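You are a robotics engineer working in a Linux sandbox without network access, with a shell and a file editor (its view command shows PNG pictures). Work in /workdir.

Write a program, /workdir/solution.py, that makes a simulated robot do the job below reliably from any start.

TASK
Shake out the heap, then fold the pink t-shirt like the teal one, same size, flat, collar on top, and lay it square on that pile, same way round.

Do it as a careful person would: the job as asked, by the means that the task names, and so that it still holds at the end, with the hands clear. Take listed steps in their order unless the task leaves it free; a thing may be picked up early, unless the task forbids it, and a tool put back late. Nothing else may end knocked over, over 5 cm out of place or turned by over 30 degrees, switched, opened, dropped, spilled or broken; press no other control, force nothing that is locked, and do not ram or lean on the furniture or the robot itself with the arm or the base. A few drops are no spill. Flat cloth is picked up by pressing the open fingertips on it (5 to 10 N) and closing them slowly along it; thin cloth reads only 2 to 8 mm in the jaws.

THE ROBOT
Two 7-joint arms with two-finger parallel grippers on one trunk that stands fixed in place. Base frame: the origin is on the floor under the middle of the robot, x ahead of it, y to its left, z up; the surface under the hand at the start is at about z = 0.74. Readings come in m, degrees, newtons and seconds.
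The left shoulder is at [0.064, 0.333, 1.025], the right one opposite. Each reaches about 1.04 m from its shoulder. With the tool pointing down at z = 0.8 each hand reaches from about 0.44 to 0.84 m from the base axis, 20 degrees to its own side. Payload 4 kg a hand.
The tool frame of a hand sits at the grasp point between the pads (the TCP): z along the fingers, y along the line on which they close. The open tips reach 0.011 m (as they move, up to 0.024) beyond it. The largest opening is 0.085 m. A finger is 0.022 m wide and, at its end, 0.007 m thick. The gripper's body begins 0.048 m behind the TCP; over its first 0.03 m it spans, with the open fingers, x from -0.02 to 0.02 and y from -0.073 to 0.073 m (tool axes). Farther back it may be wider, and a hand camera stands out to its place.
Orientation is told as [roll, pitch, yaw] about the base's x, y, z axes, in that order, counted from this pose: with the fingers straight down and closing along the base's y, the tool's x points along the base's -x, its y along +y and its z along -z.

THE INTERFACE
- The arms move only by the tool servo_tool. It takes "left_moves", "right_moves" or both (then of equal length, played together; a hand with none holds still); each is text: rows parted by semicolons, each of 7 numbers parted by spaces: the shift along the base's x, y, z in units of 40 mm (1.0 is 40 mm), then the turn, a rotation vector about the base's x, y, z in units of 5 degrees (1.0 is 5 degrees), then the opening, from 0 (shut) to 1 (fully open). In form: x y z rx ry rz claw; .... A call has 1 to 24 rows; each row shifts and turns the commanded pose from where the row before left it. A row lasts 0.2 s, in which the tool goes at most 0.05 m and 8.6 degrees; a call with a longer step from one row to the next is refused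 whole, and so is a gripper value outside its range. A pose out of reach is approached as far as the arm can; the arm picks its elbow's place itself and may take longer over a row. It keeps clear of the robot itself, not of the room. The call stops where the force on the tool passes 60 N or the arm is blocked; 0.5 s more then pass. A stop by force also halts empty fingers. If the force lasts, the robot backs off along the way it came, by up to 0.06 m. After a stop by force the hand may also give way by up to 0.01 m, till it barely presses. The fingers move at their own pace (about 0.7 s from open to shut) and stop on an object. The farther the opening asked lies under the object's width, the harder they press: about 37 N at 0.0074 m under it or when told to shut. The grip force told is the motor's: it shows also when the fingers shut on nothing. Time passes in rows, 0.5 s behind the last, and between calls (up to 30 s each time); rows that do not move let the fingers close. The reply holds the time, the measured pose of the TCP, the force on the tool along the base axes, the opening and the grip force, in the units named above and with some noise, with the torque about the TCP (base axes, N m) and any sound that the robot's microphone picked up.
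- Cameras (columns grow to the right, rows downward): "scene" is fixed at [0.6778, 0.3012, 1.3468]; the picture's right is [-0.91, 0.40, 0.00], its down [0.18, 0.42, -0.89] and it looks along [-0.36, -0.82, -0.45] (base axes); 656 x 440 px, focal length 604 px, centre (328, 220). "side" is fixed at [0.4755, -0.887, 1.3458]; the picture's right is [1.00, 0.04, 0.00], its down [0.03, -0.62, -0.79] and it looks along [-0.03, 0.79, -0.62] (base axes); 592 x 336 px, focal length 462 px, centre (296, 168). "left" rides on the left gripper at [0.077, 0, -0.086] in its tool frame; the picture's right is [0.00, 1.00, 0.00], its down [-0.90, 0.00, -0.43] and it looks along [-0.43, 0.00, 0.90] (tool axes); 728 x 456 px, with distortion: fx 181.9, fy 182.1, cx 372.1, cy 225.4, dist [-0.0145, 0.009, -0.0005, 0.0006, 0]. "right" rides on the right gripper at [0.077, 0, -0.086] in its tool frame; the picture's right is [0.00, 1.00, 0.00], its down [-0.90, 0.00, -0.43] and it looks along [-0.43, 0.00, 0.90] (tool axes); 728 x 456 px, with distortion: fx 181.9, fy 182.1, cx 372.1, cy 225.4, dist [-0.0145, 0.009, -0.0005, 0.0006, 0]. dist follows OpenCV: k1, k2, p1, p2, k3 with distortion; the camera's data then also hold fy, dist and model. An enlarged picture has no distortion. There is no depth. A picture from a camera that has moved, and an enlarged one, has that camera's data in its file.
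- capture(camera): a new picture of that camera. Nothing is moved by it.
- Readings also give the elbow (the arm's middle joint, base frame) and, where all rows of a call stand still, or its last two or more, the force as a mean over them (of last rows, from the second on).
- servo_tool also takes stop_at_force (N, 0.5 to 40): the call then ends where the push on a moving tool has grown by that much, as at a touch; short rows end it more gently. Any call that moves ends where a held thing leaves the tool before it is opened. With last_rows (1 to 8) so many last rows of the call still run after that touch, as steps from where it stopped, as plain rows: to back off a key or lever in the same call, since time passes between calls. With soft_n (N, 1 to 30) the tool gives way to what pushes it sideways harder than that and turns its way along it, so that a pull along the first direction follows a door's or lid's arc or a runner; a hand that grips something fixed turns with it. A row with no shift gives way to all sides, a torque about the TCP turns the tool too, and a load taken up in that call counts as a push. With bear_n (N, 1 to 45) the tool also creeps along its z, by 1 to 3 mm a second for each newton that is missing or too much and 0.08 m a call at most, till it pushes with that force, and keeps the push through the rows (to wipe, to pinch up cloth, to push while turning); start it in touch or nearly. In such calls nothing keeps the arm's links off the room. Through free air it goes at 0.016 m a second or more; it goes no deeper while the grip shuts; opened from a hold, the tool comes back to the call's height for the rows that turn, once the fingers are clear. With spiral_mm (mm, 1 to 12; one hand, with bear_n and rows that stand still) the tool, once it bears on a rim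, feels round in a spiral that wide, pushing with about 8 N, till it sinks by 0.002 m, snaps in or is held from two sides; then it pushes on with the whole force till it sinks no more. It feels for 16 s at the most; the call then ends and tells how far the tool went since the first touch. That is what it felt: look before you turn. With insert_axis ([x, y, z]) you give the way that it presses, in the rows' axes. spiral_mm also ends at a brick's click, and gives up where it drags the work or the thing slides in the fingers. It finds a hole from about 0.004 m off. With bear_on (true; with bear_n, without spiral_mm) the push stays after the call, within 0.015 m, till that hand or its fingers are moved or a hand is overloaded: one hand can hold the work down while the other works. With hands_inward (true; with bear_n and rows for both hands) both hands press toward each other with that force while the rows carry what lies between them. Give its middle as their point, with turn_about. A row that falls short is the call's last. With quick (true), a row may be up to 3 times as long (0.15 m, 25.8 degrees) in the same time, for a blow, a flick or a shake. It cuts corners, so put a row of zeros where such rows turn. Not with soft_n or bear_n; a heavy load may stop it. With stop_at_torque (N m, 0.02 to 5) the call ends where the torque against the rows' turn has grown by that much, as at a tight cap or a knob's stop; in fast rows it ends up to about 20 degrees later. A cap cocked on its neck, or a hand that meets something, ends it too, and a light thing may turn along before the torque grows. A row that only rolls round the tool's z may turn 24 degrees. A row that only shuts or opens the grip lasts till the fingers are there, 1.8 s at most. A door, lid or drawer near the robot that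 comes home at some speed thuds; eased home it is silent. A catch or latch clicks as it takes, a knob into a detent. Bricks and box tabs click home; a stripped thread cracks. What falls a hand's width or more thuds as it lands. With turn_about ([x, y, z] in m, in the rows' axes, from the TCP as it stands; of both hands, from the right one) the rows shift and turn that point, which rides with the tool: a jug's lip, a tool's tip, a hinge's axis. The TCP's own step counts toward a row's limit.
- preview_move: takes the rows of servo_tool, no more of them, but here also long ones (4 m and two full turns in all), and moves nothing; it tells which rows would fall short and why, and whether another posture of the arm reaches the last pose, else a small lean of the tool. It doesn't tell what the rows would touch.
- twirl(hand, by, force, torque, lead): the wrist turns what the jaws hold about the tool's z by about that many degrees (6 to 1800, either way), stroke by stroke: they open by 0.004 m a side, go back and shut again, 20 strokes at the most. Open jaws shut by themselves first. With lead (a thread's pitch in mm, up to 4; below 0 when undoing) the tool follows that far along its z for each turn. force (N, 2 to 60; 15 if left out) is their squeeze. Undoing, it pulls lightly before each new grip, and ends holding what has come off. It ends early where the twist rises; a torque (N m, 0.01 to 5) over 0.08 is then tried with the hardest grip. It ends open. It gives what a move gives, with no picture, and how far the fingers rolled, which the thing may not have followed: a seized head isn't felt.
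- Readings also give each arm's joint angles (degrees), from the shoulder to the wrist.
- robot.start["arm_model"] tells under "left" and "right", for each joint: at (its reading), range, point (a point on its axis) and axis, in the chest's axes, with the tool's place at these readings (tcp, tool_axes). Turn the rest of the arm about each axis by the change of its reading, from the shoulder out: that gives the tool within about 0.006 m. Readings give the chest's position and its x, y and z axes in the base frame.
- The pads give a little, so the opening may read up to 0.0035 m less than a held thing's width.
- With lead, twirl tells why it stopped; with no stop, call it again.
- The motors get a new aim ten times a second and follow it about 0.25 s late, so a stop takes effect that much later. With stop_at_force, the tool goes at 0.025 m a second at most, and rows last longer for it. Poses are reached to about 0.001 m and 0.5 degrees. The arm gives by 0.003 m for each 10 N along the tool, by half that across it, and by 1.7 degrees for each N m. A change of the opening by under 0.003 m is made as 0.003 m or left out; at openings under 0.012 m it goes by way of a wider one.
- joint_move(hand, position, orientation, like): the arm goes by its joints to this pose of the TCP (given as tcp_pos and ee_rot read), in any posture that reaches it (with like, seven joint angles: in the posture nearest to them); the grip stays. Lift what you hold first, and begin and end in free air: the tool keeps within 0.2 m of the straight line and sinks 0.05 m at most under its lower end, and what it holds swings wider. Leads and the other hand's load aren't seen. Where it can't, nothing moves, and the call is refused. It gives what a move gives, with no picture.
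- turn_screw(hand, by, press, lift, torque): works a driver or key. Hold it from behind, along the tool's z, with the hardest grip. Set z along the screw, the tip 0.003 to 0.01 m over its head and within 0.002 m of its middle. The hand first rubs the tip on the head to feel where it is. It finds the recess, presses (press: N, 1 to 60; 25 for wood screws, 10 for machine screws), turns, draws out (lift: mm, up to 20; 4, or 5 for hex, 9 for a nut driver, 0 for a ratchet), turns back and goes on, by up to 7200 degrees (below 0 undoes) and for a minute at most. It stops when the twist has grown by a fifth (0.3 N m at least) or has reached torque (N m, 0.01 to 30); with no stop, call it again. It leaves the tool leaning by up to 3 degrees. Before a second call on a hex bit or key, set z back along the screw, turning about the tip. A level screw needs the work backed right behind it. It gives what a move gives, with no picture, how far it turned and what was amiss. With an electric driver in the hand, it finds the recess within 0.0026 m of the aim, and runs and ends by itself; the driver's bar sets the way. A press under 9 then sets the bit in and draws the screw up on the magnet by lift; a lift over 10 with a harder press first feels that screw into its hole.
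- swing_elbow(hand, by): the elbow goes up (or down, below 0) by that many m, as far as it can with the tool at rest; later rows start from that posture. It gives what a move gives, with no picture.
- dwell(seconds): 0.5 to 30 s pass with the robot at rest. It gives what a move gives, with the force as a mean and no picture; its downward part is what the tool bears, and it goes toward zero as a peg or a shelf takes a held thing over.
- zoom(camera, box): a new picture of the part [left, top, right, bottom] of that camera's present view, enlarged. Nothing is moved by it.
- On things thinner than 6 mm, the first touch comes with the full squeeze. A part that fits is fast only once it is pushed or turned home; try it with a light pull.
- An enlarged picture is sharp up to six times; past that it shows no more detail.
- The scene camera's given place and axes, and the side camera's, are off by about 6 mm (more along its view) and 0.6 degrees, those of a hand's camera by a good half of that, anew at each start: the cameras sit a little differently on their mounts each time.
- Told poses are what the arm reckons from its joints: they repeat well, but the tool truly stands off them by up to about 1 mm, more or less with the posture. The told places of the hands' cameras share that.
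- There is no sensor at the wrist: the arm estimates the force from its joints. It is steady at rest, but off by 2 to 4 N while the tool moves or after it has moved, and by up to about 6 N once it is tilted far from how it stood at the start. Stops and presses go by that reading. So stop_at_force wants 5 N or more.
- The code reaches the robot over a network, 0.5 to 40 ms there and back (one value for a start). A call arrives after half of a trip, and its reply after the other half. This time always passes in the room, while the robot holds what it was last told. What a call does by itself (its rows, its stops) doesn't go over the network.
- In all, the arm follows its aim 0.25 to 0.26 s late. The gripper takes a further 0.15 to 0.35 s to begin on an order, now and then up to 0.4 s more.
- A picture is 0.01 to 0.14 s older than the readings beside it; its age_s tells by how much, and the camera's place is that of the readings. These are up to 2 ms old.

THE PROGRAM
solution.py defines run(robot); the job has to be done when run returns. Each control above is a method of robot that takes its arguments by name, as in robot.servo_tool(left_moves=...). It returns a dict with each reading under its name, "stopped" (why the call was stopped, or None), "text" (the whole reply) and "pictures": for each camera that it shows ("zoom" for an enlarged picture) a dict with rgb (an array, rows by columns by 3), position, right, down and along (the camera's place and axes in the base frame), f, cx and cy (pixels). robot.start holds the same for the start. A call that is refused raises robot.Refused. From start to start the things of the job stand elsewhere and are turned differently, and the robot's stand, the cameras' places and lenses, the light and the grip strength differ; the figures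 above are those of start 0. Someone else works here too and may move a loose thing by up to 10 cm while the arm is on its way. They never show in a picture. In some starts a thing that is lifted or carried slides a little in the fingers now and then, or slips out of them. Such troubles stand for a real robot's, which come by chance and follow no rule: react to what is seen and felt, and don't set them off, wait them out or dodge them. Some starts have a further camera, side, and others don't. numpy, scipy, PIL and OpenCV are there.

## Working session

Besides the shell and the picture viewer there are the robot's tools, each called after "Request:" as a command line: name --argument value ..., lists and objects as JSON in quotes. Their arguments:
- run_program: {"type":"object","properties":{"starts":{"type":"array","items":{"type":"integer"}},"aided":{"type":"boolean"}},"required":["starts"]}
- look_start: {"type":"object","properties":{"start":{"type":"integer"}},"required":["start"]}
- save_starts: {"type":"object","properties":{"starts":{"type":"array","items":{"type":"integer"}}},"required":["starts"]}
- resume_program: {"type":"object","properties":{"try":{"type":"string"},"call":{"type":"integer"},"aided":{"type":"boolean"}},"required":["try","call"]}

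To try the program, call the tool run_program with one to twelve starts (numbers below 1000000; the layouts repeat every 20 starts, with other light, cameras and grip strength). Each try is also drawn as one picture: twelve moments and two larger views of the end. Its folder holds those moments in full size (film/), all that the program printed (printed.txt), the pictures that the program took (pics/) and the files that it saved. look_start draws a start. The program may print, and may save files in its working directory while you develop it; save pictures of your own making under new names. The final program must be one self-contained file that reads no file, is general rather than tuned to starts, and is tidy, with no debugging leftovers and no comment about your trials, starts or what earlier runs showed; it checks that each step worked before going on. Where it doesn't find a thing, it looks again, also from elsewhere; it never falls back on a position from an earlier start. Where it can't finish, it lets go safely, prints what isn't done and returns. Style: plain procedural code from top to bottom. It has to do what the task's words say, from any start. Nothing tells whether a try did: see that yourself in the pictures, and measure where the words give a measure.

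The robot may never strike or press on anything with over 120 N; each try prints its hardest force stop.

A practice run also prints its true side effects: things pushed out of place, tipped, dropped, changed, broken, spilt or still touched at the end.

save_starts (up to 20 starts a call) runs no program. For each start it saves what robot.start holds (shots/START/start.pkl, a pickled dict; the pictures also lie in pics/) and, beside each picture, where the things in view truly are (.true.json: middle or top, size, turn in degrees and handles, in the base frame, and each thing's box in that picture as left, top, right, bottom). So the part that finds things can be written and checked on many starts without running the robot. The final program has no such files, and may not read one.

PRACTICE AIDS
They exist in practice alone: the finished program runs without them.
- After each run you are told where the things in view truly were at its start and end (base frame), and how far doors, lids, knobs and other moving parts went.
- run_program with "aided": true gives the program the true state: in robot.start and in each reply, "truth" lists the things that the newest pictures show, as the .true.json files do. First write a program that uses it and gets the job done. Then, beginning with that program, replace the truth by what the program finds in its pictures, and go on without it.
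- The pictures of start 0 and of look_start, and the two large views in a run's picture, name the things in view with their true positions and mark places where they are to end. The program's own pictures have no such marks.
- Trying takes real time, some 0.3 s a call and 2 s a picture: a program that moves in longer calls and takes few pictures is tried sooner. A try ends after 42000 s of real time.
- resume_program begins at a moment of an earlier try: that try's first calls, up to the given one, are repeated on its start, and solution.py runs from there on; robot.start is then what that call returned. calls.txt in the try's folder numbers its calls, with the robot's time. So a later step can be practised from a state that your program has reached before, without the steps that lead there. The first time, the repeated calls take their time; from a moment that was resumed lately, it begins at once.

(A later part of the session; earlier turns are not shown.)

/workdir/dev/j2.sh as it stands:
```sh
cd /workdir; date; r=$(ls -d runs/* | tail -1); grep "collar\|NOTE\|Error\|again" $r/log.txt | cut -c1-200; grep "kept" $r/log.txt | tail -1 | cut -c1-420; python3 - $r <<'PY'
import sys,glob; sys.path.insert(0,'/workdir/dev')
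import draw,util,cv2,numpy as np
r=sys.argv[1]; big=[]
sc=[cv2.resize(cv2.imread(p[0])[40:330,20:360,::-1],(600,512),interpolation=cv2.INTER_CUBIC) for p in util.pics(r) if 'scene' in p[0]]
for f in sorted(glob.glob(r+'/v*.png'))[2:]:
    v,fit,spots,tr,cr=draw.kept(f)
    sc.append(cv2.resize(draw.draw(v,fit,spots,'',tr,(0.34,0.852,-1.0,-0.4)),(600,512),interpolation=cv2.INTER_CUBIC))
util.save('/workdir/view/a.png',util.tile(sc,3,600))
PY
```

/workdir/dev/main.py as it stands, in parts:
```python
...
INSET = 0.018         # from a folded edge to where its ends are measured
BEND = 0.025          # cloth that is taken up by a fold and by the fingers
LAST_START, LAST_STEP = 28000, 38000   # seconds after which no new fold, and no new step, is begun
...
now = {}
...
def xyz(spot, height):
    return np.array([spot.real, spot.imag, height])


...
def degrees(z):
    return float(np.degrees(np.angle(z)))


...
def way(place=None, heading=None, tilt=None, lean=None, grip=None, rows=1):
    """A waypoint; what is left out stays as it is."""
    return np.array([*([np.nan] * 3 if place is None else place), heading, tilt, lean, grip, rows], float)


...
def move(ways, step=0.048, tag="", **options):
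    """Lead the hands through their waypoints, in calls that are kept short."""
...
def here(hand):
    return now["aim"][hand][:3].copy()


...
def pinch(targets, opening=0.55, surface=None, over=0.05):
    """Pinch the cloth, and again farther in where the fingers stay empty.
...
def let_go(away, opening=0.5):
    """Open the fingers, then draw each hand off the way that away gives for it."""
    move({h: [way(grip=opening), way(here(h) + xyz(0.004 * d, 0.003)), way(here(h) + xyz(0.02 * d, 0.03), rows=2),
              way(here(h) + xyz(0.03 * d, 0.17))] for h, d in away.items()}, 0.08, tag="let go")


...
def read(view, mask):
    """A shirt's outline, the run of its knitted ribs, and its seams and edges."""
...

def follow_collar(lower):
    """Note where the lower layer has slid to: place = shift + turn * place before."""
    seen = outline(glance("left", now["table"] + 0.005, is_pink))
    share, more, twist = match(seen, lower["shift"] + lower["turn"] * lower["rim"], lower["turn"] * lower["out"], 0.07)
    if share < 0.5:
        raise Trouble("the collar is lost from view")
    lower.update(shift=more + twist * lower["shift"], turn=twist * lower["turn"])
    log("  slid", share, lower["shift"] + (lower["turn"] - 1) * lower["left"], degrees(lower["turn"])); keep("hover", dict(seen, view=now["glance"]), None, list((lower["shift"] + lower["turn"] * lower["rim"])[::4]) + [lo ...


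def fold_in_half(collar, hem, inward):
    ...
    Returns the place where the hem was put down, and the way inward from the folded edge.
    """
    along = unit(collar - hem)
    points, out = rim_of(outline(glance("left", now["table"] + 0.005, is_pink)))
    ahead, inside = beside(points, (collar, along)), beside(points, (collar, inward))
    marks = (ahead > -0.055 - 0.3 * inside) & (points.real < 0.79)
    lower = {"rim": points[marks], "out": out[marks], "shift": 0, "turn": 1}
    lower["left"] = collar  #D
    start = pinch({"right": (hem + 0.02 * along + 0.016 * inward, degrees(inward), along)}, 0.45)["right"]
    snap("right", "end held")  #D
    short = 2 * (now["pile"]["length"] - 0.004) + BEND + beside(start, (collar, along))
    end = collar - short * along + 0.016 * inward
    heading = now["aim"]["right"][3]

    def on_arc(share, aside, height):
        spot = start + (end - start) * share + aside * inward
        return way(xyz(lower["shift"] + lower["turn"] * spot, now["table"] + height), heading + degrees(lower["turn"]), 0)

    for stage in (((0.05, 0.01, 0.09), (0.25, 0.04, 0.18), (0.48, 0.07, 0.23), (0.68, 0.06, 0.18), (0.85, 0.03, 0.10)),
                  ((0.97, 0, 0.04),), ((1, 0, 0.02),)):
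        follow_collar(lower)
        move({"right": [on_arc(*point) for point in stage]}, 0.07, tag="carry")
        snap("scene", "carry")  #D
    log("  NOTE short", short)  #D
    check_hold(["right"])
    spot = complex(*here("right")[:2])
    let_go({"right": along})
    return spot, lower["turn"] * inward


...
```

```bash
/workdir/dev/j2.sh
```

```text
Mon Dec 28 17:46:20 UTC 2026
  collar 0.81 (0.026+0.143j) -0.0 true 0.139
  NOTE short 0.085
  kept 03_lift area 0.139 {'name': 'pink t-shirt', 'centre': [0.539, -0.713, 0.75], 'corners': [[0.36, -0.591, 0.756], [0.388, -0.915, 0.747], [0.8, -0.81, 0.747], [0.654, -0.516, 0.754]], 'top_z': 0.794, 'own_corners': [[0.463, -0.806, 0.784], [0.495, -0.564, 0.742], [0.736, -0.768, 0.746], [0.566, -0.802, 0.747]], 'lies_open': 0.41, 'neck': [0.534, -0.914, 0.742]}
```

View /workdir/view/a.png

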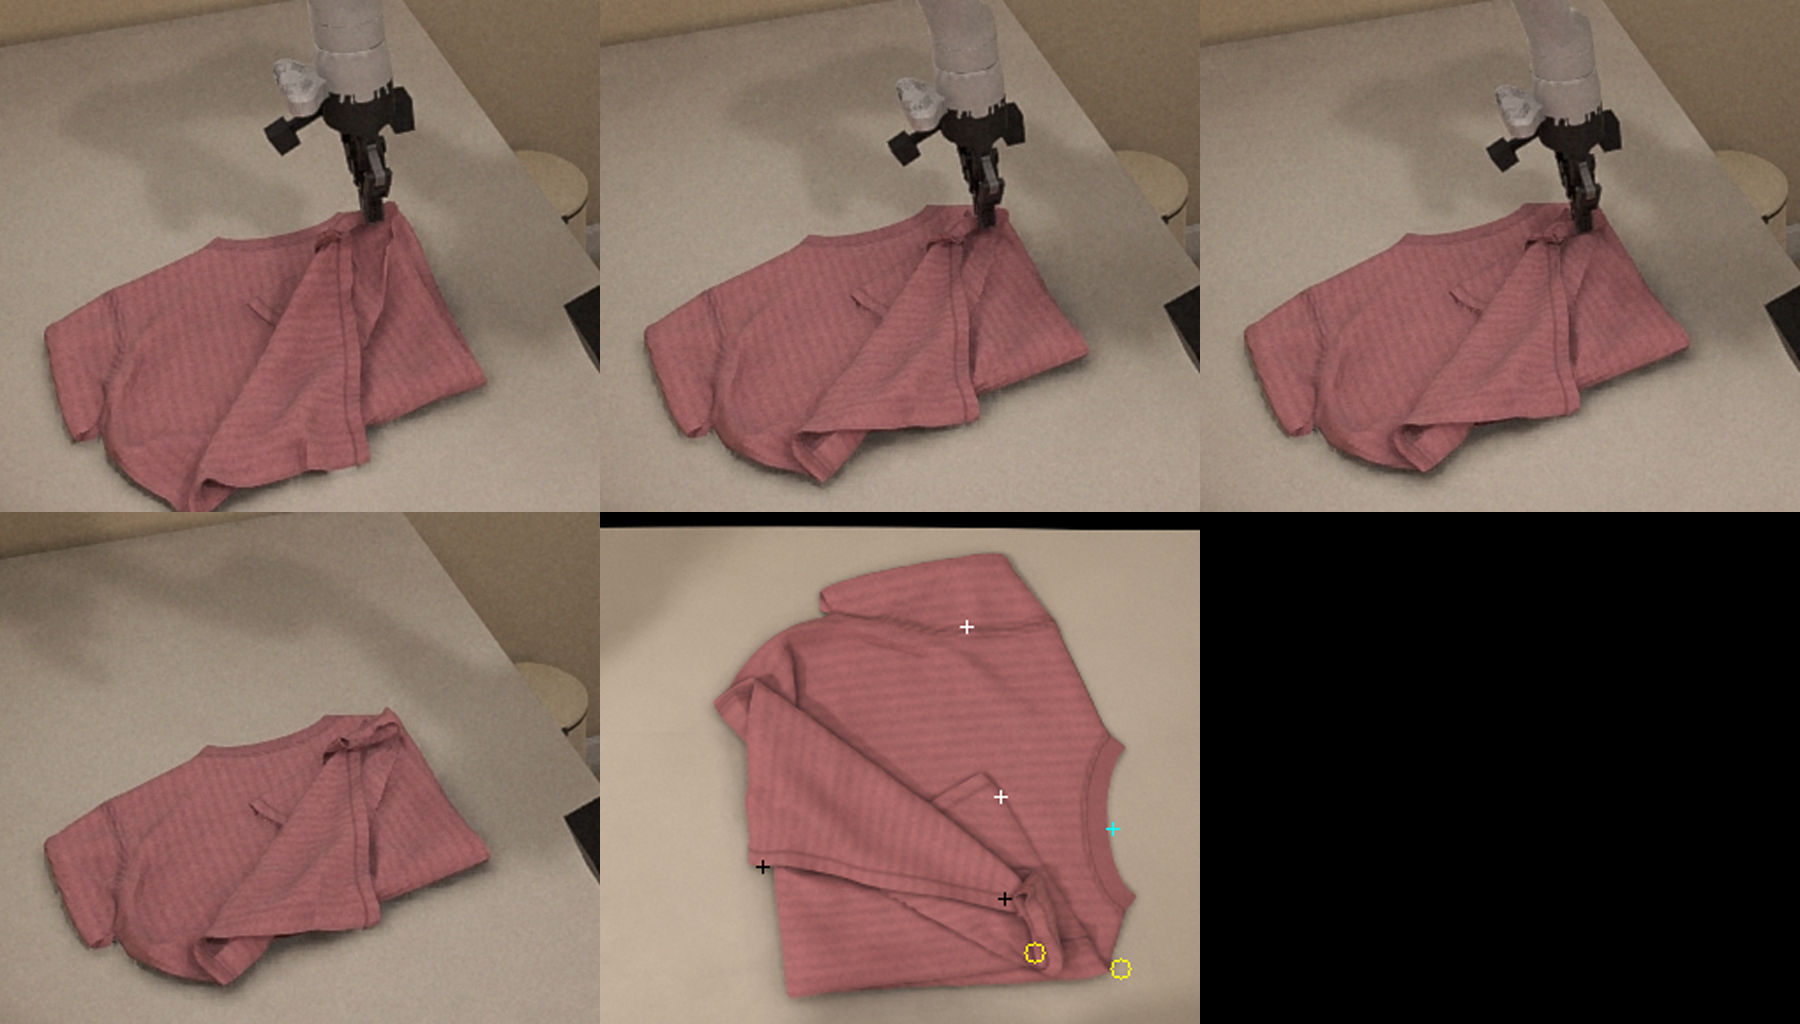

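```bash
cd /workdir; python3 - <<'E'
s=open('dev/main.py').read()
def rep(a,b,n=1):
    global s
    assert s.count(a)==n,(a,s.count(a))
    s=s.replace(a,b)
a=s.index('    for stage in (((0.05, 0.01, 0.09)'); b=s.index('        follow_collar(lower)\n')
s=s[:a]+'''    for stage in (((0.05, 0.01, 0.10), (0.25, 0.04, 0.19), (0.5, 0.07, 0.23), (0.7, 0.06, 0.20), (0.86, 0.035, 0.15)),
                  ((0.96, 0.01, 0.08), (1, 0, 0.035)), ((1, 0, 0.017),)):
'''+s[b:]
rep('''    let_go({"right": along})
    return spot''','''    move({"right": [way(grip=0.3), way(here("right") + xyz(0.06 * along, -0.002), rows=3), way(here("right") + xyz(0.065 * along, 0.15))]}, 0.08, tag="sweep")
    return spot''')
rep('pinch({"right": (hem + 0.02 * along + 0.016 * inward, degrees(inward), along)}, 0.45)','pinch({"right": (hem + 0.015 * along + 0.016 * inward, degrees(inward), along)}, 0.38)')
rep('short = 2 * (now["pile"]["length"] - 0.004) + BEND','short = 2 * (now["pile"]["length"] - 0.008) + BEND')
rep('BEND = 0.025 ','BEND = 0.058 ')
open('dev/main.py','w').write(s)
E
cp dev/main.py solution.py
```

```text
(no output)
```

Request:
resume_program --try "010_start17" --call 129 --aided true

```text
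start 17: the program ran to its end; ended at 248 s after 30 calls; force stops 0; side effects: none; picture: runs/018_start17/film.png
truly, at the start (base frame, m): pink t-shirt middle [0.57, -0.42, 0.783], its own corners (two of the hem, then the upper outer ends) [[0.562, -0.305, 0.742], [0.548, -0.368, 0.741], [0.439, -0.434, 0.751], [0.508, -0.374, 0.741]], the middle of its top edge [0.552, -0.495, 0.763], 13% lying open; folded teal t-shirt middle [0.578, 0.038, 0.769], turned -88.0 degrees; folded grey t-shirt middle [0.595, 0.044, 0.749], turned -91.0 degrees
truly, at the end (base frame, m): pink t-shirt middle [0.53, -0.711, 0.75], its own corners (two of the hem, then the upper outer ends) [[0.466, -0.882, 0.762], [0.454, -0.508, 0.742], [0.734, -0.771, 0.746], [0.565, -0.81, 0.747]], the middle of its top edge [0.536, -0.924, 0.742], 45% lying open; folded teal t-shirt middle [0.578, 0.038, 0.769], turned -88.0 degrees
```

```bash
/workdir/dev/j2.sh; cd /workdir; r=$(ls -d runs/* | tail -1); grep -A1 "^\[" $r/log.txt | grep -v "^--" | tail -20 | cut -c1-170
```

```text
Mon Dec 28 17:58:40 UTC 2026
  collar 0.81 (0.025+0.143j) -0.716 true 0.139
  NOTE short 0.104
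  kept 03_lift area 0.152 {'name': 'pink t-shirt', 'centre': [0.53, -0.711, 0.75], 'corners': [[0.351, -0.604, 0.745], [0.39, -0.93, 0.747], [0.799, -0.811, 0.747], [0.662, -0.527, 0.752]], 'top_z': 0.782, 'own_corners': [[0.466, -0.882, 0.762], [0.454, -0.508, 0.742], [0.734, -0.771, 0.746], [0.565, -0.81, 0.747]], 'lies_open': 0.45, 'neck': [0.536, -0.924, 0.742]}
[over 6r] real 29 sim 232.1 (+5.2)  
     r:[0.4003, -0.2532, 0.7899] F[1.1, 0.2, 0.1] w0.0325 g0.1 q[-3, 33, -21, 124, 25, 27, -36] [1. 0. 0.]
[down 2r] real 40 sim 233.8 (+1.7)  
     r:[0.4006, -0.2543, 0.7668] F[-1.2, 0.4, 14.2] w0.0332 g2.3 q[0, 36, -17, 125, 27, 23, -39] [1. 0. 0.]
[shut 1r] real 40 sim 235.0 (+1.2)  
     r:[0.4016, -0.2546, 0.7677] F[1.5, -1.8, 13.8] w0.0044 g12.0 q[0, 36, -17, 124, 27, 23, -39] [1. 0. 0.]
[carry 12r] real 121 sim 238.0 (+3.0)  
     r:[0.4432, -0.7401, 0.9107] F[1.7, 2.5, 0.4] w0.0041 g10.4 q[-59, 43, -23, 72, 16, 68, 36] [1. 0. 0.]
[carry 3r] real 66 sim 239.9 (+1.9)  
     r:[0.4085, -0.8187, 0.7959] F[0.0, 3.5, 0.5] w0.0041 g10.4 q[-65, 55, -21, 69, 20, 59, 42] [1. 0. 0.]
[carry 1r] real 24 sim 240.7 (+0.8)  
     r:[0.4089, -0.8194, 0.7793] F[-0.3, 1.4, 0.7] w0.0041 g10.4 q[-64, 57, -21, 70, 21, 57, 42] [1. 0. 0.]
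[sweep 6r] real 53 sim 242.9 (+2.2)  
     r:[0.4093, -0.8836, 0.9276] F[0.9, 1.5, -0.7] w0.026 g0.0 q[-64, 56, -21, 42, 17, 85, 51] [1. 0. 0.]
[lookout] real 10 sim 245.2 (+2.3)  
     r:[0.418, -0.6199, 1.2399] F[1.8, 1.2, 1.1] w0.026 g0.1 q[-51, 23, -20, 43, 5, 111, 35] [0. 5. 0.]
[ 1r] real 3 sim 246.9 (+1.7)  
     r:[0.418, -0.62, 1.24] F[1.8, 1.2, 1.2] w0.0852 g0.0 q[-51, 23, -20, 43, 5, 111, 35] [0. 5. 0.]
```

View /workdir/view/a.png

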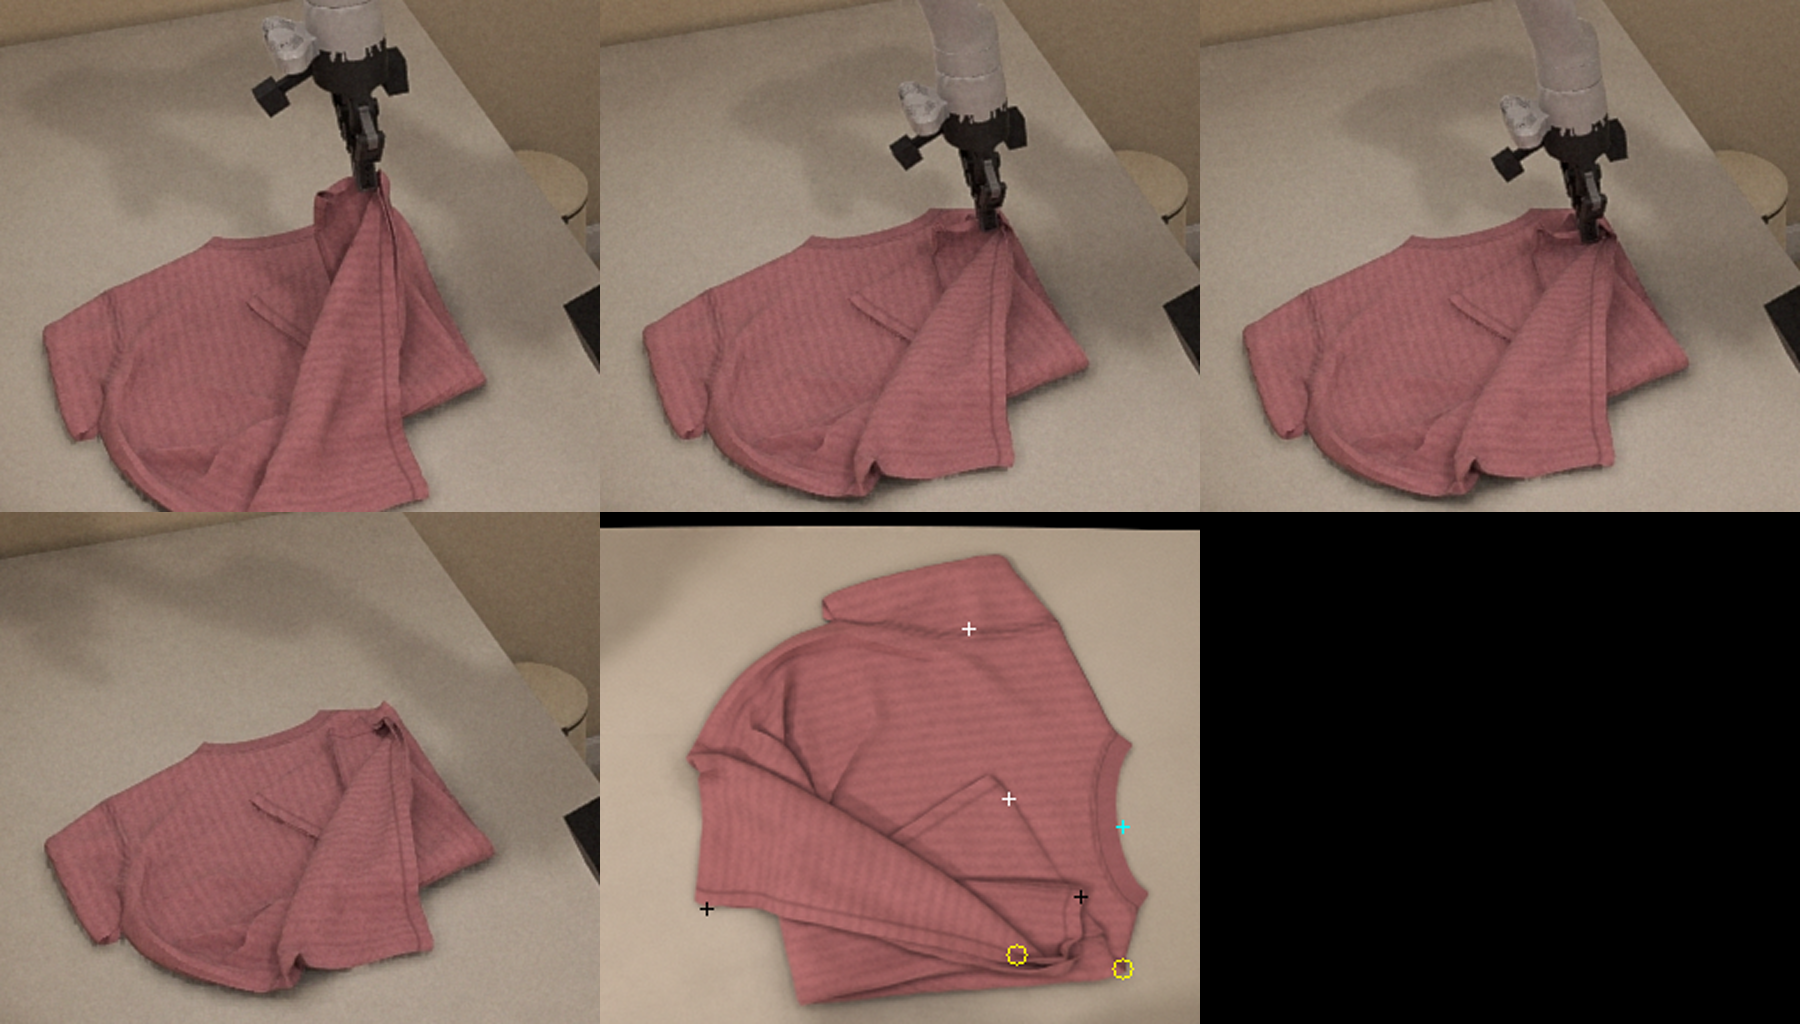

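```bash
cd /workdir; ls; ls dev runs; wc -l dev/main.py solution.py; diff dev/main.py solution.py && echo same
```

```text
dev
pics
runs
shots
solution.py
start0
view
dev:
__pycache__
brief.sh
draw.py
fit.py
j.sh
j2.sh
kin.py
lib0.py
lib1.py
logs.py
main.py
main_r1.py
main_r2.py
main_r3.py
mock.py
mock0.py
mosaic.py
pp.py
replay.py
see.py
sheet.py
t1.py
t2.py
t3.py
t4.py
t5.py
t6.py
t7.py
t8.py
util.py

runs:
002_start0
003_start0
003_start1
003_start3
003_start4
004_start0
004_start1
005_start0
005_start1
005_start10
005_start11
005_start2
005_start3
005_start4
005_start5
005_start6
005_start7
005_start8
005_start9
006_start12
006_start13
007_start14
008_start12
008_start13
008_start14
008_start15
008_start16
008_start17
008_start18
008_start19
009_start0
009_start1
009_start10
009_start11
009_start2
009_start3
009_start4
009_start5
009_start6
009_start7
009_start8
009_start9
010_start12
010_start13
010_start14
010_start15
010_start16
010_start17
010_start18
010_start19
010_start20
010_start21
010_start22
010_start23
011_start17
012_start17
013_start17
014_start17
015_start7
016_start17
017_start17
018_start17
  1265 dev/main.py
  1265 solution.py
  2530 total
same
```

```bash
cd /workdir; sed -n 1,450p dev/main.py
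```

```text
"""Shake out the pink t-shirt, fold it like the teal one and lay it on that pile.

Places on the table are complex numbers, x + iy in the base frame. Places on the shirt are
complex too: the way up from the hem + i times the way out from the middle.
"""
import time

import cv2
import numpy as np
from scipy.spatial.transform import Rotation
import os, traceback, pickle  #D
cv2.setNumThreads(1)
np.set_printoptions(precision=3, suppress=True, linewidth=200)  #D

HANDS = ("left", "right")
LOOK = {"left": ([0.44, 0.0, 1.17], [26, 25, -38, 56, 20, 102, -57]),
        "right": ([0.42, -0.62, 1.22], [-47, 24, -20, 42, 9, 112, 32])}
TIP = 0.02            # cloth is held this far beyond the TCP
WRIST = 0.33          # from there back to the wrist
REACH = 0.955         # from the shoulder to a place on the table
INSET = 0.018         # from a folded edge to where its ends are measured
BEND = 0.058          # cloth that is taken up by a fold and by the fingers
LAST_START, LAST_STEP = 28000, 38000   # seconds after which no new fold, and no new step, is begun

RES, X0, Y0, NX, NY = 0.002, 0.10, -1.36, 450, 830
GX, GY = np.meshgrid(X0 + RES * np.arange(NX), Y0 + RES * np.arange(NY), indexing="ij")
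GRID = GX + 1j * GY

HEM, ARMPIT, CUFF, SLEEVE = 0.247j, 0.409 + 0.247j, 0.395 + 0.297j, 0.534 + 0.362j
SHOULDER, NECK, COLLAR, NAPE = 0.621 + 0.183j, 0.660 + 0.091j, 0.676 + 0.077j, 0.657 + 0j
OUTLINE = [0j, HEM, ARMPIT, CUFF, SLEEVE, SHOULDER, NECK, COLLAR, 0.66 + 0.04j, NAPE]
SHEET = 0.2 - 0.55j   # where a drawing of the shirt lies in the grid
ASKEW, WIDTH = "it is not square on the pile", "it is too wide or narrow"

now = {}


class Trouble(Exception):
    """A step did not go as planned."""


def log(*a):  #D
    print(*[np.round(v, 3) if isinstance(v, (float, complex)) else v for v in a], file=open("log.txt", "a"))  #D
def told(tag, hands):  #D
    t = time.time(); r = now  #D
    log(f"[{tag}] real {t - now['last']:.0f} sim {r['time']:.1f} (+{r['time'] - now['sim']:.1f})", r.get("stopped") or "", *[f"\n     {h[0]}:{r[h + '_tcp_pos']} F{r[h + '_ft_force']} w{r[h + '_grip_width']} g{r[h + '_gripper_force']} q{np.round(r[h + '_joint angles']).astype(int).tolist()} {np.round(now['aim'][h][3:6])}" for h in hands])  #D
    now["last"], now["sim"] = t, r["time"]  #D
def truth(name="pink"):  #D
    t = now.get("truth") or []  #D
    return next((x for x in (t["things"] if isinstance(t, dict) else t) if name in x["name"]), {})  #D
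def late(limit):  #D
    if time.time() - now["t0"] > limit: raise TimeoutError("late")  #D
def variant(*options, by=1):  #D
    return options[now["id"] // by % len(options)]  #D
def keep(tag, seen, fit=None, spots=()):  #D
    now["kept"] += 1; name = f"{now['kept']:02d}_{tag}"  #D
    im = np.clip(seen["view"], 0, 255).astype(np.uint8)  #D
    cv2.imwrite(f"v{name}.png", im[..., ::-1]); pickle.dump((fit, spots, truth(), now.get("crease")), open(f"v{name}.pkl", "wb"))  #D
    log("  kept", name, "area", seen["mask"].sum() * RES ** 2, {k: v for k, v in truth().items() if k != "box"})  #D


# ---------------------------------------------------------------- moving the hands

def turned(state):
    """Orientation of a hand state: x, y, z of the grip, heading, tilt, lean, opening."""
    return Rotation.from_euler("ZXY", [state[3], state[5], -state[4]], degrees=True) * Rotation.from_euler("z", 180, degrees=True)


def pointing(state):
    heading, tilt, lean = np.radians(state[3:6])
    flat = (np.sin(tilt) + 1j * np.cos(tilt) * np.sin(lean)) * np.exp(1j * heading)
    return np.array([flat.real, flat.imag, -np.cos(tilt) * np.cos(lean)])


def tcp(state):
    return state[:3] - TIP * pointing(state)


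def xyz(spot, height):
    return np.array([spot.real, spot.imag, height])


def unit(z):
    return z / (np.abs(z) + 1e-12)


def degrees(z):
    return float(np.degrees(np.angle(z)))


def outward(hand, spot):
    """From the shoulder to a place on the table."""
    return spot - complex(*now["shoulder"][hand][:2])


def farthest_x(hand, y, height, reach):
    """How far ahead a hand gets at this y and this height over the table."""
    _, aside, up = [0, y, now["table"] + height] - now["shoulder"][hand]
    return now["shoulder"][hand][0] + np.sqrt(max(reach ** 2 - aside ** 2 - up ** 2, 0))


def on_pile(spots):
    """How far places lie inside the pile's rectangle; below zero outside it."""
    pile = now["pile"]
    local = (spots - pile["middle"]) / pile["axis"]
    return np.minimum(pile["length"] / 2 - abs(local.real), pile["width"] / 2 - abs(local.imag))


def reaches(hand, spot):
    """Whether the hand can pinch cloth at this place of the table."""
    return 0.215 < spot.real < farthest_x(hand, spot.imag, 0.01, REACH) and on_pile(spot) < -0.023


def strain(hand, states):
    """How far the wrist is outside its easy reach, or too near the other shoulder."""
    wrists = states[:3].T - WRIST * pointing(states).T
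    span = {h: np.linalg.norm(wrists - now["shoulder"][h], axis=-1) for h in HANDS}
    other = span[HANDS[hand == "left"]]
    return abs(span[hand] - np.clip(span[hand], 0.28, 0.70)) + np.maximum(0.23 - other, 0)


def within_reach(hand, state):
    """Keep clear of the wall shelf, and swing the hand till its wrist is in easy reach."""
    state = state.copy()
    state[0] = min(state[0], np.interp(state[2] - now["table"], [0.50, 0.54, 0.60, 0.63], [0.82, 0.73, 0.70, 0.60]))
    free = np.array([1.0, 1.0, np.clip((state[2] - now["table"] - 0.03) / 0.1, 0, 1)])
    for _ in range(60):
        excess, *swung = strain(hand, state[:, None] + 0.1 * np.eye(7, 4, -2) * [0, 1, 1, 1])
        gain = free * (np.array(swung) - excess) / 0.1
        if excess < 0.001 or np.linalg.norm(gain) < 4e-4:
            break
        state[3:6] -= min(excess / np.linalg.norm(gain), 2) * gain / np.linalg.norm(gain)
    return state


def way(place=None, heading=None, tilt=None, lean=None, grip=None, rows=1):
    """A waypoint; what is left out stays as it is."""
    return np.array([*([np.nan] * 3 if place is None else place), heading, tilt, lean, grip, rows], float)


def steps_of(states):
    turns = [turned(s) for s in states]
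    return [(tcp(b) - tcp(a), (rb * ra.inv()).as_rotvec(degrees=True))
            for a, b, ra, rb in zip(states, states[1:], turns, turns[1:])]


def resume(hand):
    """Carry on from where the hand truly is."""
    pose = Rotation.from_euler("xyz", now[hand + "_ee_rot"], degrees=True)
    heading, lean, tilt = (pose * Rotation.from_euler("z", 180, degrees=True)).as_euler("ZXY", degrees=True)
    state = now["aim"][hand]
    state[3:6] = state[3] + (heading - state[3] + 180) % 360 - 180, -tilt, lean
    state[:3] = np.array(now[hand + "_tcp_pos"]) + TIP * pointing(state)


def control(name, **arguments):
    """Use one of the robot's controls and note its readings."""
    robot = now["robot"]
    try:
        now.update(getattr(robot, name)(**arguments))
    except robot.Refused as refusal:
        log("REFUSED", name, refusal)  #D
        now.update(robot.dwell(seconds=0.5))
        for hand in HANDS:
            resume(hand)
        raise Trouble(str(refusal))


def strides(path, step):
    """How many times too long each step of the hands is."""
    return np.max([[max(np.linalg.norm(shift) / step, np.linalg.norm(turn) / min(25, 170 * step))
                    for shift, turn in steps_of(states)] for states in path.values()], axis=0)


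def plan(ways, step):
    """The states that the hands pass together, by at most step from one to the next."""
    path = {h: [now["aim"][h]] for h in ways}
    for leg in zip(*ways.values()):
        ends = {h: within_reach(h, np.where(np.isnan(w[:7]), path[h][-1], w[:7])) for h, w in zip(ways, leg)}
        rows = int(max(w[7] for w in leg))
        for _ in range(3):
            part = {h: path[h][-1:] + [within_reach(h, s) for s in np.linspace(path[h][-1], ends[h], rows + 1)[1:]] for h in ways}
            if strides(part, step).max() <= 1:
                break
            rows = int(np.ceil(rows * strides(part, step).max()))
        for h in ways:
            path[h] += part[h][1:]
    while strides(path, step).max() > 1:
        k = strides(path, step).argmax()
        for states in path.values():
            states.insert(k + 1, (states[k] + states[k + 1]) / 2)
    return path


def move(ways, step=0.048, tag="", **options):
    """Lead the hands through their waypoints, in calls that are kept short."""
    path = plan(ways, step)
    count = len(next(iter(path.values()))) - 1
    for rows in np.array_split(np.arange(count), np.ceil(count / 13)):
        moves = {}
        for h in ways:
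            part = path[h][rows[0]:rows[-1] + 2]
            moves[h + "_moves"] = ";".join(" ".join(f"{v:.4f}" for v in [*shift / 0.04, *turn / 5, s[6]])
                                           for (shift, turn), s in zip(steps_of(part), part[1:]))
            now["aim"][h] = part[-1].copy()
        control("servo_tool", **moves, **options, **({"quick": True} if step > 0.05 else {}))
        told(f"{tag} {len(part) - 1}r", ways)  #D
        miss = max(np.linalg.norm(tcp(now["aim"][h]) - now[h + "_tcp_pos"]) for h in ways)
        if miss > 0.012: log("     SHORT", miss, [l for l in now["text"].split("\n") if not l.startswith(("left_", "right_", "chest", "time", "left joint", "right joint", "truth"))][:4])  #D
        if now["stopped"] or miss > 0.012:
            for h in ways:
                resume(h)
        if now["stopped"] and "stop_at_force" in options:
            return
        if now["stopped"] or miss > 0.04:
            raise Trouble(now["stopped"] or "a hand fell short")


def here(hand):
    return now["aim"][hand][:3].copy()


def to_lookout(hand):
    """Open the hand and hold it over the table, if possible with the elbow out to its own side."""
    place, posture = LOOK[hand]
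    state = np.array([*place, 0, 5, 0, now["aim"][hand][6]], float)
    state[2] += now["table"] - 0.74
    for _ in range(0 if np.allclose(state, now["aim"][hand]) else 2):
        try:
            control("joint_move", hand=hand, position=tcp(state).tolist(), like=posture,
                    orientation=turned(state).as_euler("xyz", degrees=True).tolist())
        except Trouble:
            move({hand: [way(state[:3], *state[3:6])]}, 0.1, tag="home")
            continue
        now["aim"][hand] = state
        told("lookout", [hand])  #D
        if now["stopped"]:
            resume(hand)
            raise Trouble(now["stopped"])
        break
    if state[6] < 1:
        move({hand: [way(grip=1)]})


def to_lookouts():
    """Both hands; first the one that is farther from its own side."""
    for hand in HANDS[::-1] if here("right")[1] > -0.3 else HANDS:
        to_lookout(hand)


def feel_height(hand, spot, about):
    """Height of a surface, by touching it with the shut fingers."""
    move({hand: [way(xyz(spot, about + 0.06), degrees(outward(hand, spot)), 0, 0, 0)]}, 0.1, tag="feel")
    move({hand: [way(xyz(spot, about + 0.025))]}, stop_at_force=6, tag="feel")
    if not now["stopped"]:
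        move({hand: [way(xyz(spot, about - 0.02), rows=24)]}, stop_at_force=5, tag="feel")
    height, touched = now[hand + "_tcp_pos"][2] - 0.024, now["stopped"]
    log("  felt", height)  #D
    move({hand: [way(xyz(spot, about + 0.2))]}, 0.1, tag="feel")
    if not touched:
        raise Trouble("no surface where one was expected")
    return height


def holds(hand):
    return now[hand + "_grip_width"] > 0.0008


def check_hold(hands):
    if not all(holds(h) for h in hands):
        raise Trouble("the cloth is not in the fingers")


def pressing(hand, spot, heading, opening, surface):
    """The state in which the open fingertips press lightly on a surface."""
    length = np.interp(opening, [0, 0.25, 0.5, 0.75, 1], [0.024, 0.0239, 0.0222, 0.0179, 0.0107]) - TIP
    for turn in (0, -20, 20, -40, 40, -60, 60, 0):
        state = within_reach(hand, np.array([*xyz(spot, surface + 0.01), heading + turn, 0, 0, opening]))
        if strain(hand, state) < 0.003:
            break
    tilt = np.radians(state[4])
    ahead = 0.011 * np.cos(tilt) * np.clip(state[4] / 20, -1, 1) - length * np.sin(tilt)
    state[:3] = xyz(spot + ahead * np.exp(1j * np.radians(state[3])),
                    surface + length * np.cos(tilt) + 0.011 * abs(np.sin(tilt)) - 0.002)
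    return state


def pinch(targets, opening=0.55, surface=None, over=0.05):
    """Pinch the cloth, and again farther in where the fingers stay empty.

    A target is a place, a heading and the way inward. Returns the places that are held.
    """
    surface = now["table"] if surface is None else surface
    spots, empty = {}, list(targets)
    for deeper in (0, 0.008, 0.018):
        spots.update({h: targets[h][0] + deeper * targets[h][2] for h in empty})
        down = {h: pressing(h, spots[h], targets[h][1], opening, surface) for h in empty}
        above = {h: way(s[:3] + [0, 0, 0.028], *s[3:]) for h, s in down.items()}
        if deeper:
            log("  again", empty)  #D
            move({h: [way(here(h) + [0, 0, 0.028]), way(grip=opening), above[h]] for h in empty}, tag="over")
        else:
            move({h: [way(s[:3] + [0, 0, over + 0.05], *s[3:]), above[h]] for h, s in down.items()}, 0.12, tag="over")
        move({h: [way(s[:3], *s[3:], rows=2)] for h, s in down.items()}, stop_at_force=25, tag="down")
        for _ in range(3):
            move({h: [way(here(h) + [0, 0, 0.001], grip=0)] for h in empty}, tag="shut")
            if all(now[h + "_grip_width"] < 0.016 for h in empty):
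                break
        empty = [h for h in targets if not holds(h)]
        if not empty:
            now.update(crease=None, laid=None, avoid=[])
            return spots
    let_go({h: 0 for h in targets}, opening)
    raise Trouble("the fingers got no cloth")


def let_go(away, opening=0.5):
    """Open the fingers, then draw each hand off the way that away gives for it."""
    move({h: [way(grip=opening), way(here(h) + xyz(0.004 * d, 0.003)), way(here(h) + xyz(0.02 * d, 0.03), rows=2),
              way(here(h) + xyz(0.03 * d, 0.17))] for h, d in away.items()}, 0.08, tag="let go")


# ---------------------------------------------------------------- seeing

def project(camera, points):
    offset = np.asarray(points, float) - camera["position"]
    depth = offset @ camera["along"]
    depth = np.where(depth > 1e-3, depth, np.nan)
    x, y = offset @ camera["right"] / depth, offset @ camera["down"] / depth
    if camera.get("dist") is not None:
        k1, k2, p1, p2, k3 = camera["dist"]
        r2 = np.where(x * x + y * y > 7, np.nan, x * x + y * y)
        scale = 1 + k1 * r2 + k2 * r2 ** 2 + k3 * r2 ** 3
        x, y = (x * scale + 2 * p1 * x * y + p2 * (r2 + 2 * x * x),
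                y * scale + p1 * (r2 + 2 * y * y) + 2 * p2 * x * y)
    pixels = np.stack([camera["f"] * x + camera["cx"], camera.get("fy", camera["f"]) * y + camera["cy"]], -1)
    return np.nan_to_num(pixels, nan=-9).astype(np.float32)


def blur(a, sigma):
    if np.iscomplexobj(a):
        return blur(a.real, sigma) + 1j * blur(a.imag, sigma)
    return cv2.GaussianBlur(a.astype(np.float32), (0, 0), sigma)


def colours(camera, points):
    pixels = project(camera, points)
    return cv2.remap(blur(camera["rgb"], 0.3 + camera["f"] / 1500), pixels[..., 0], pixels[..., 1], cv2.INTER_LINEAR)


def picture(hand, box=None):
    if box is None:
        reply = now["robot"].capture(camera=hand)
    else:
        reply = now["robot"].zoom(camera=hand, box=[int(v) for v in box])
    now["truth"] = reply.get("truth")  #D
    return reply["pictures"][hand if box is None else "zoom"]


def snap(hand, tag):  #D
    picture(hand); log("   pic", sorted(os.listdir("pics"))[-1], tag, {k: v for k, v in truth().items() if k in ("own_corners", "neck", "lies_open")})  #D


def snaps(tag):  #D
    for c in ("scene", "right", "left"): snap(c, tag)  #D


def is_pink(rgb):
    rgb = blur(rgb, 0.6) + 4
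    red, yellow = np.log(rgb[..., 0] / rgb[..., 1]), np.log(rgb[..., 1] / rgb[..., 2])
    return (red - yellow > 0.2) & (red > 0.25) & (red < 1.0) & (yellow < 0.3) & (rgb[..., 0] > 35)


def is_teal(rgb):
    rgb = blur(rgb, 0.6) + 4
    return (np.log(rgb[..., 1] / rgb[..., 0]) > 0.2) & (rgb[..., 1] > 25)


def solid(mask):
    """The largest patch of a mask, with its holes filled."""
    mask = cv2.morphologyEx(mask.astype(np.uint8), cv2.MORPH_CLOSE, np.ones((3, 3), np.uint8))
    rims = cv2.findContours(mask, cv2.RETR_EXTERNAL, cv2.CHAIN_APPROX_SIMPLE)[0]
    patch = np.zeros(mask.shape, np.uint8)
    if rims:
        cv2.drawContours(patch, [max(rims, key=cv2.contourArea)], -1, 1, -1)
    return patch > 0


def depth_in(mask):
    """How far each cell lies inside the mask; below zero outside it."""
    mask = mask.astype(np.uint8)
    inside, outside = (np.minimum(cv2.distanceTransform(m, cv2.DIST_L2, 5), 999) for m in (mask, 1 - mask))
    return RES * (inside - outside + 0.5 - mask)


def at(chart, spots, *more):
    spots = np.asarray(spots)
    rows = np.clip(((spots.real - X0) / RES + 0.5).astype(int), 0, NX - 1)
    columns = np.clip(((spots.imag - Y0) / RES + 0.5).astype(int), 0, NY - 1)
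    return chart[(rows, columns, *more)]


def slope(chart):
    along_x, along_y = np.gradient(chart)
    return along_x + 1j * along_y


def plane(height):
    return np.dstack([GX, GY, np.full_like(GX, height)])


def patch(view, colour):
    return solid(colour(view) & (GX > 0.14))


def glance(hand, height, colour):
    """Where the thing of that colour lies, from a single picture."""
    camera = picture(hand)
    log("   pic", sorted(os.listdir("pics"))[-1], "glance", {k: v for k, v in truth().items() if k in ("own_corners", "neck", "lies_open")})  #D
    now["glance"] = colours(camera, plane(height))  #D
    return patch(colours(camera, plane(height)), colour)


def plan_view(hand, height, colour, tiles=2):
    """The table from straight above, enlarged where the thing of that colour lies."""
    points = plane(height)
    for hand in (hand, HANDS[hand == "left"]):
        whole = picture(hand)
        view = colours(whole, points)
        found = patch(view, colour)
        if found.sum() > 500:
            break
    else:
        raise Trouble("a shirt is in view of neither hand")
    log("   pic", sorted(os.listdir("pics"))[-1], "plan")  #D
    keep_truth = now["truth"]  #D
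    pixels = project(whole, points[found])
    limit = np.array(whole["rgb"].shape[1::-1])
    cuts = np.linspace(np.maximum(pixels.min(0) - 10, 0), np.minimum(pixels.max(0) + 10, limit), tiles + 1)
    for i, j in np.ndindex(tiles, tiles):
        box = np.clip([[cuts[i, 0] - 4, cuts[j, 1] - 4], [cuts[i + 1, 0] + 4, cuts[j + 1, 1] + 4]], 0, limit)
        close = picture(hand, box.ravel())
        pixels = project(close, points)
        shown = ((pixels > 2) & (pixels < np.array(close["rgb"].shape[1::-1]) - 3)).all(-1)
        sharp = colours(close, points)[shown]
        view[shown] = sharp * np.median((view[shown] + 1) / (sharp + 1), axis=0)
    now["truth"] = keep_truth  #D
    return view
```

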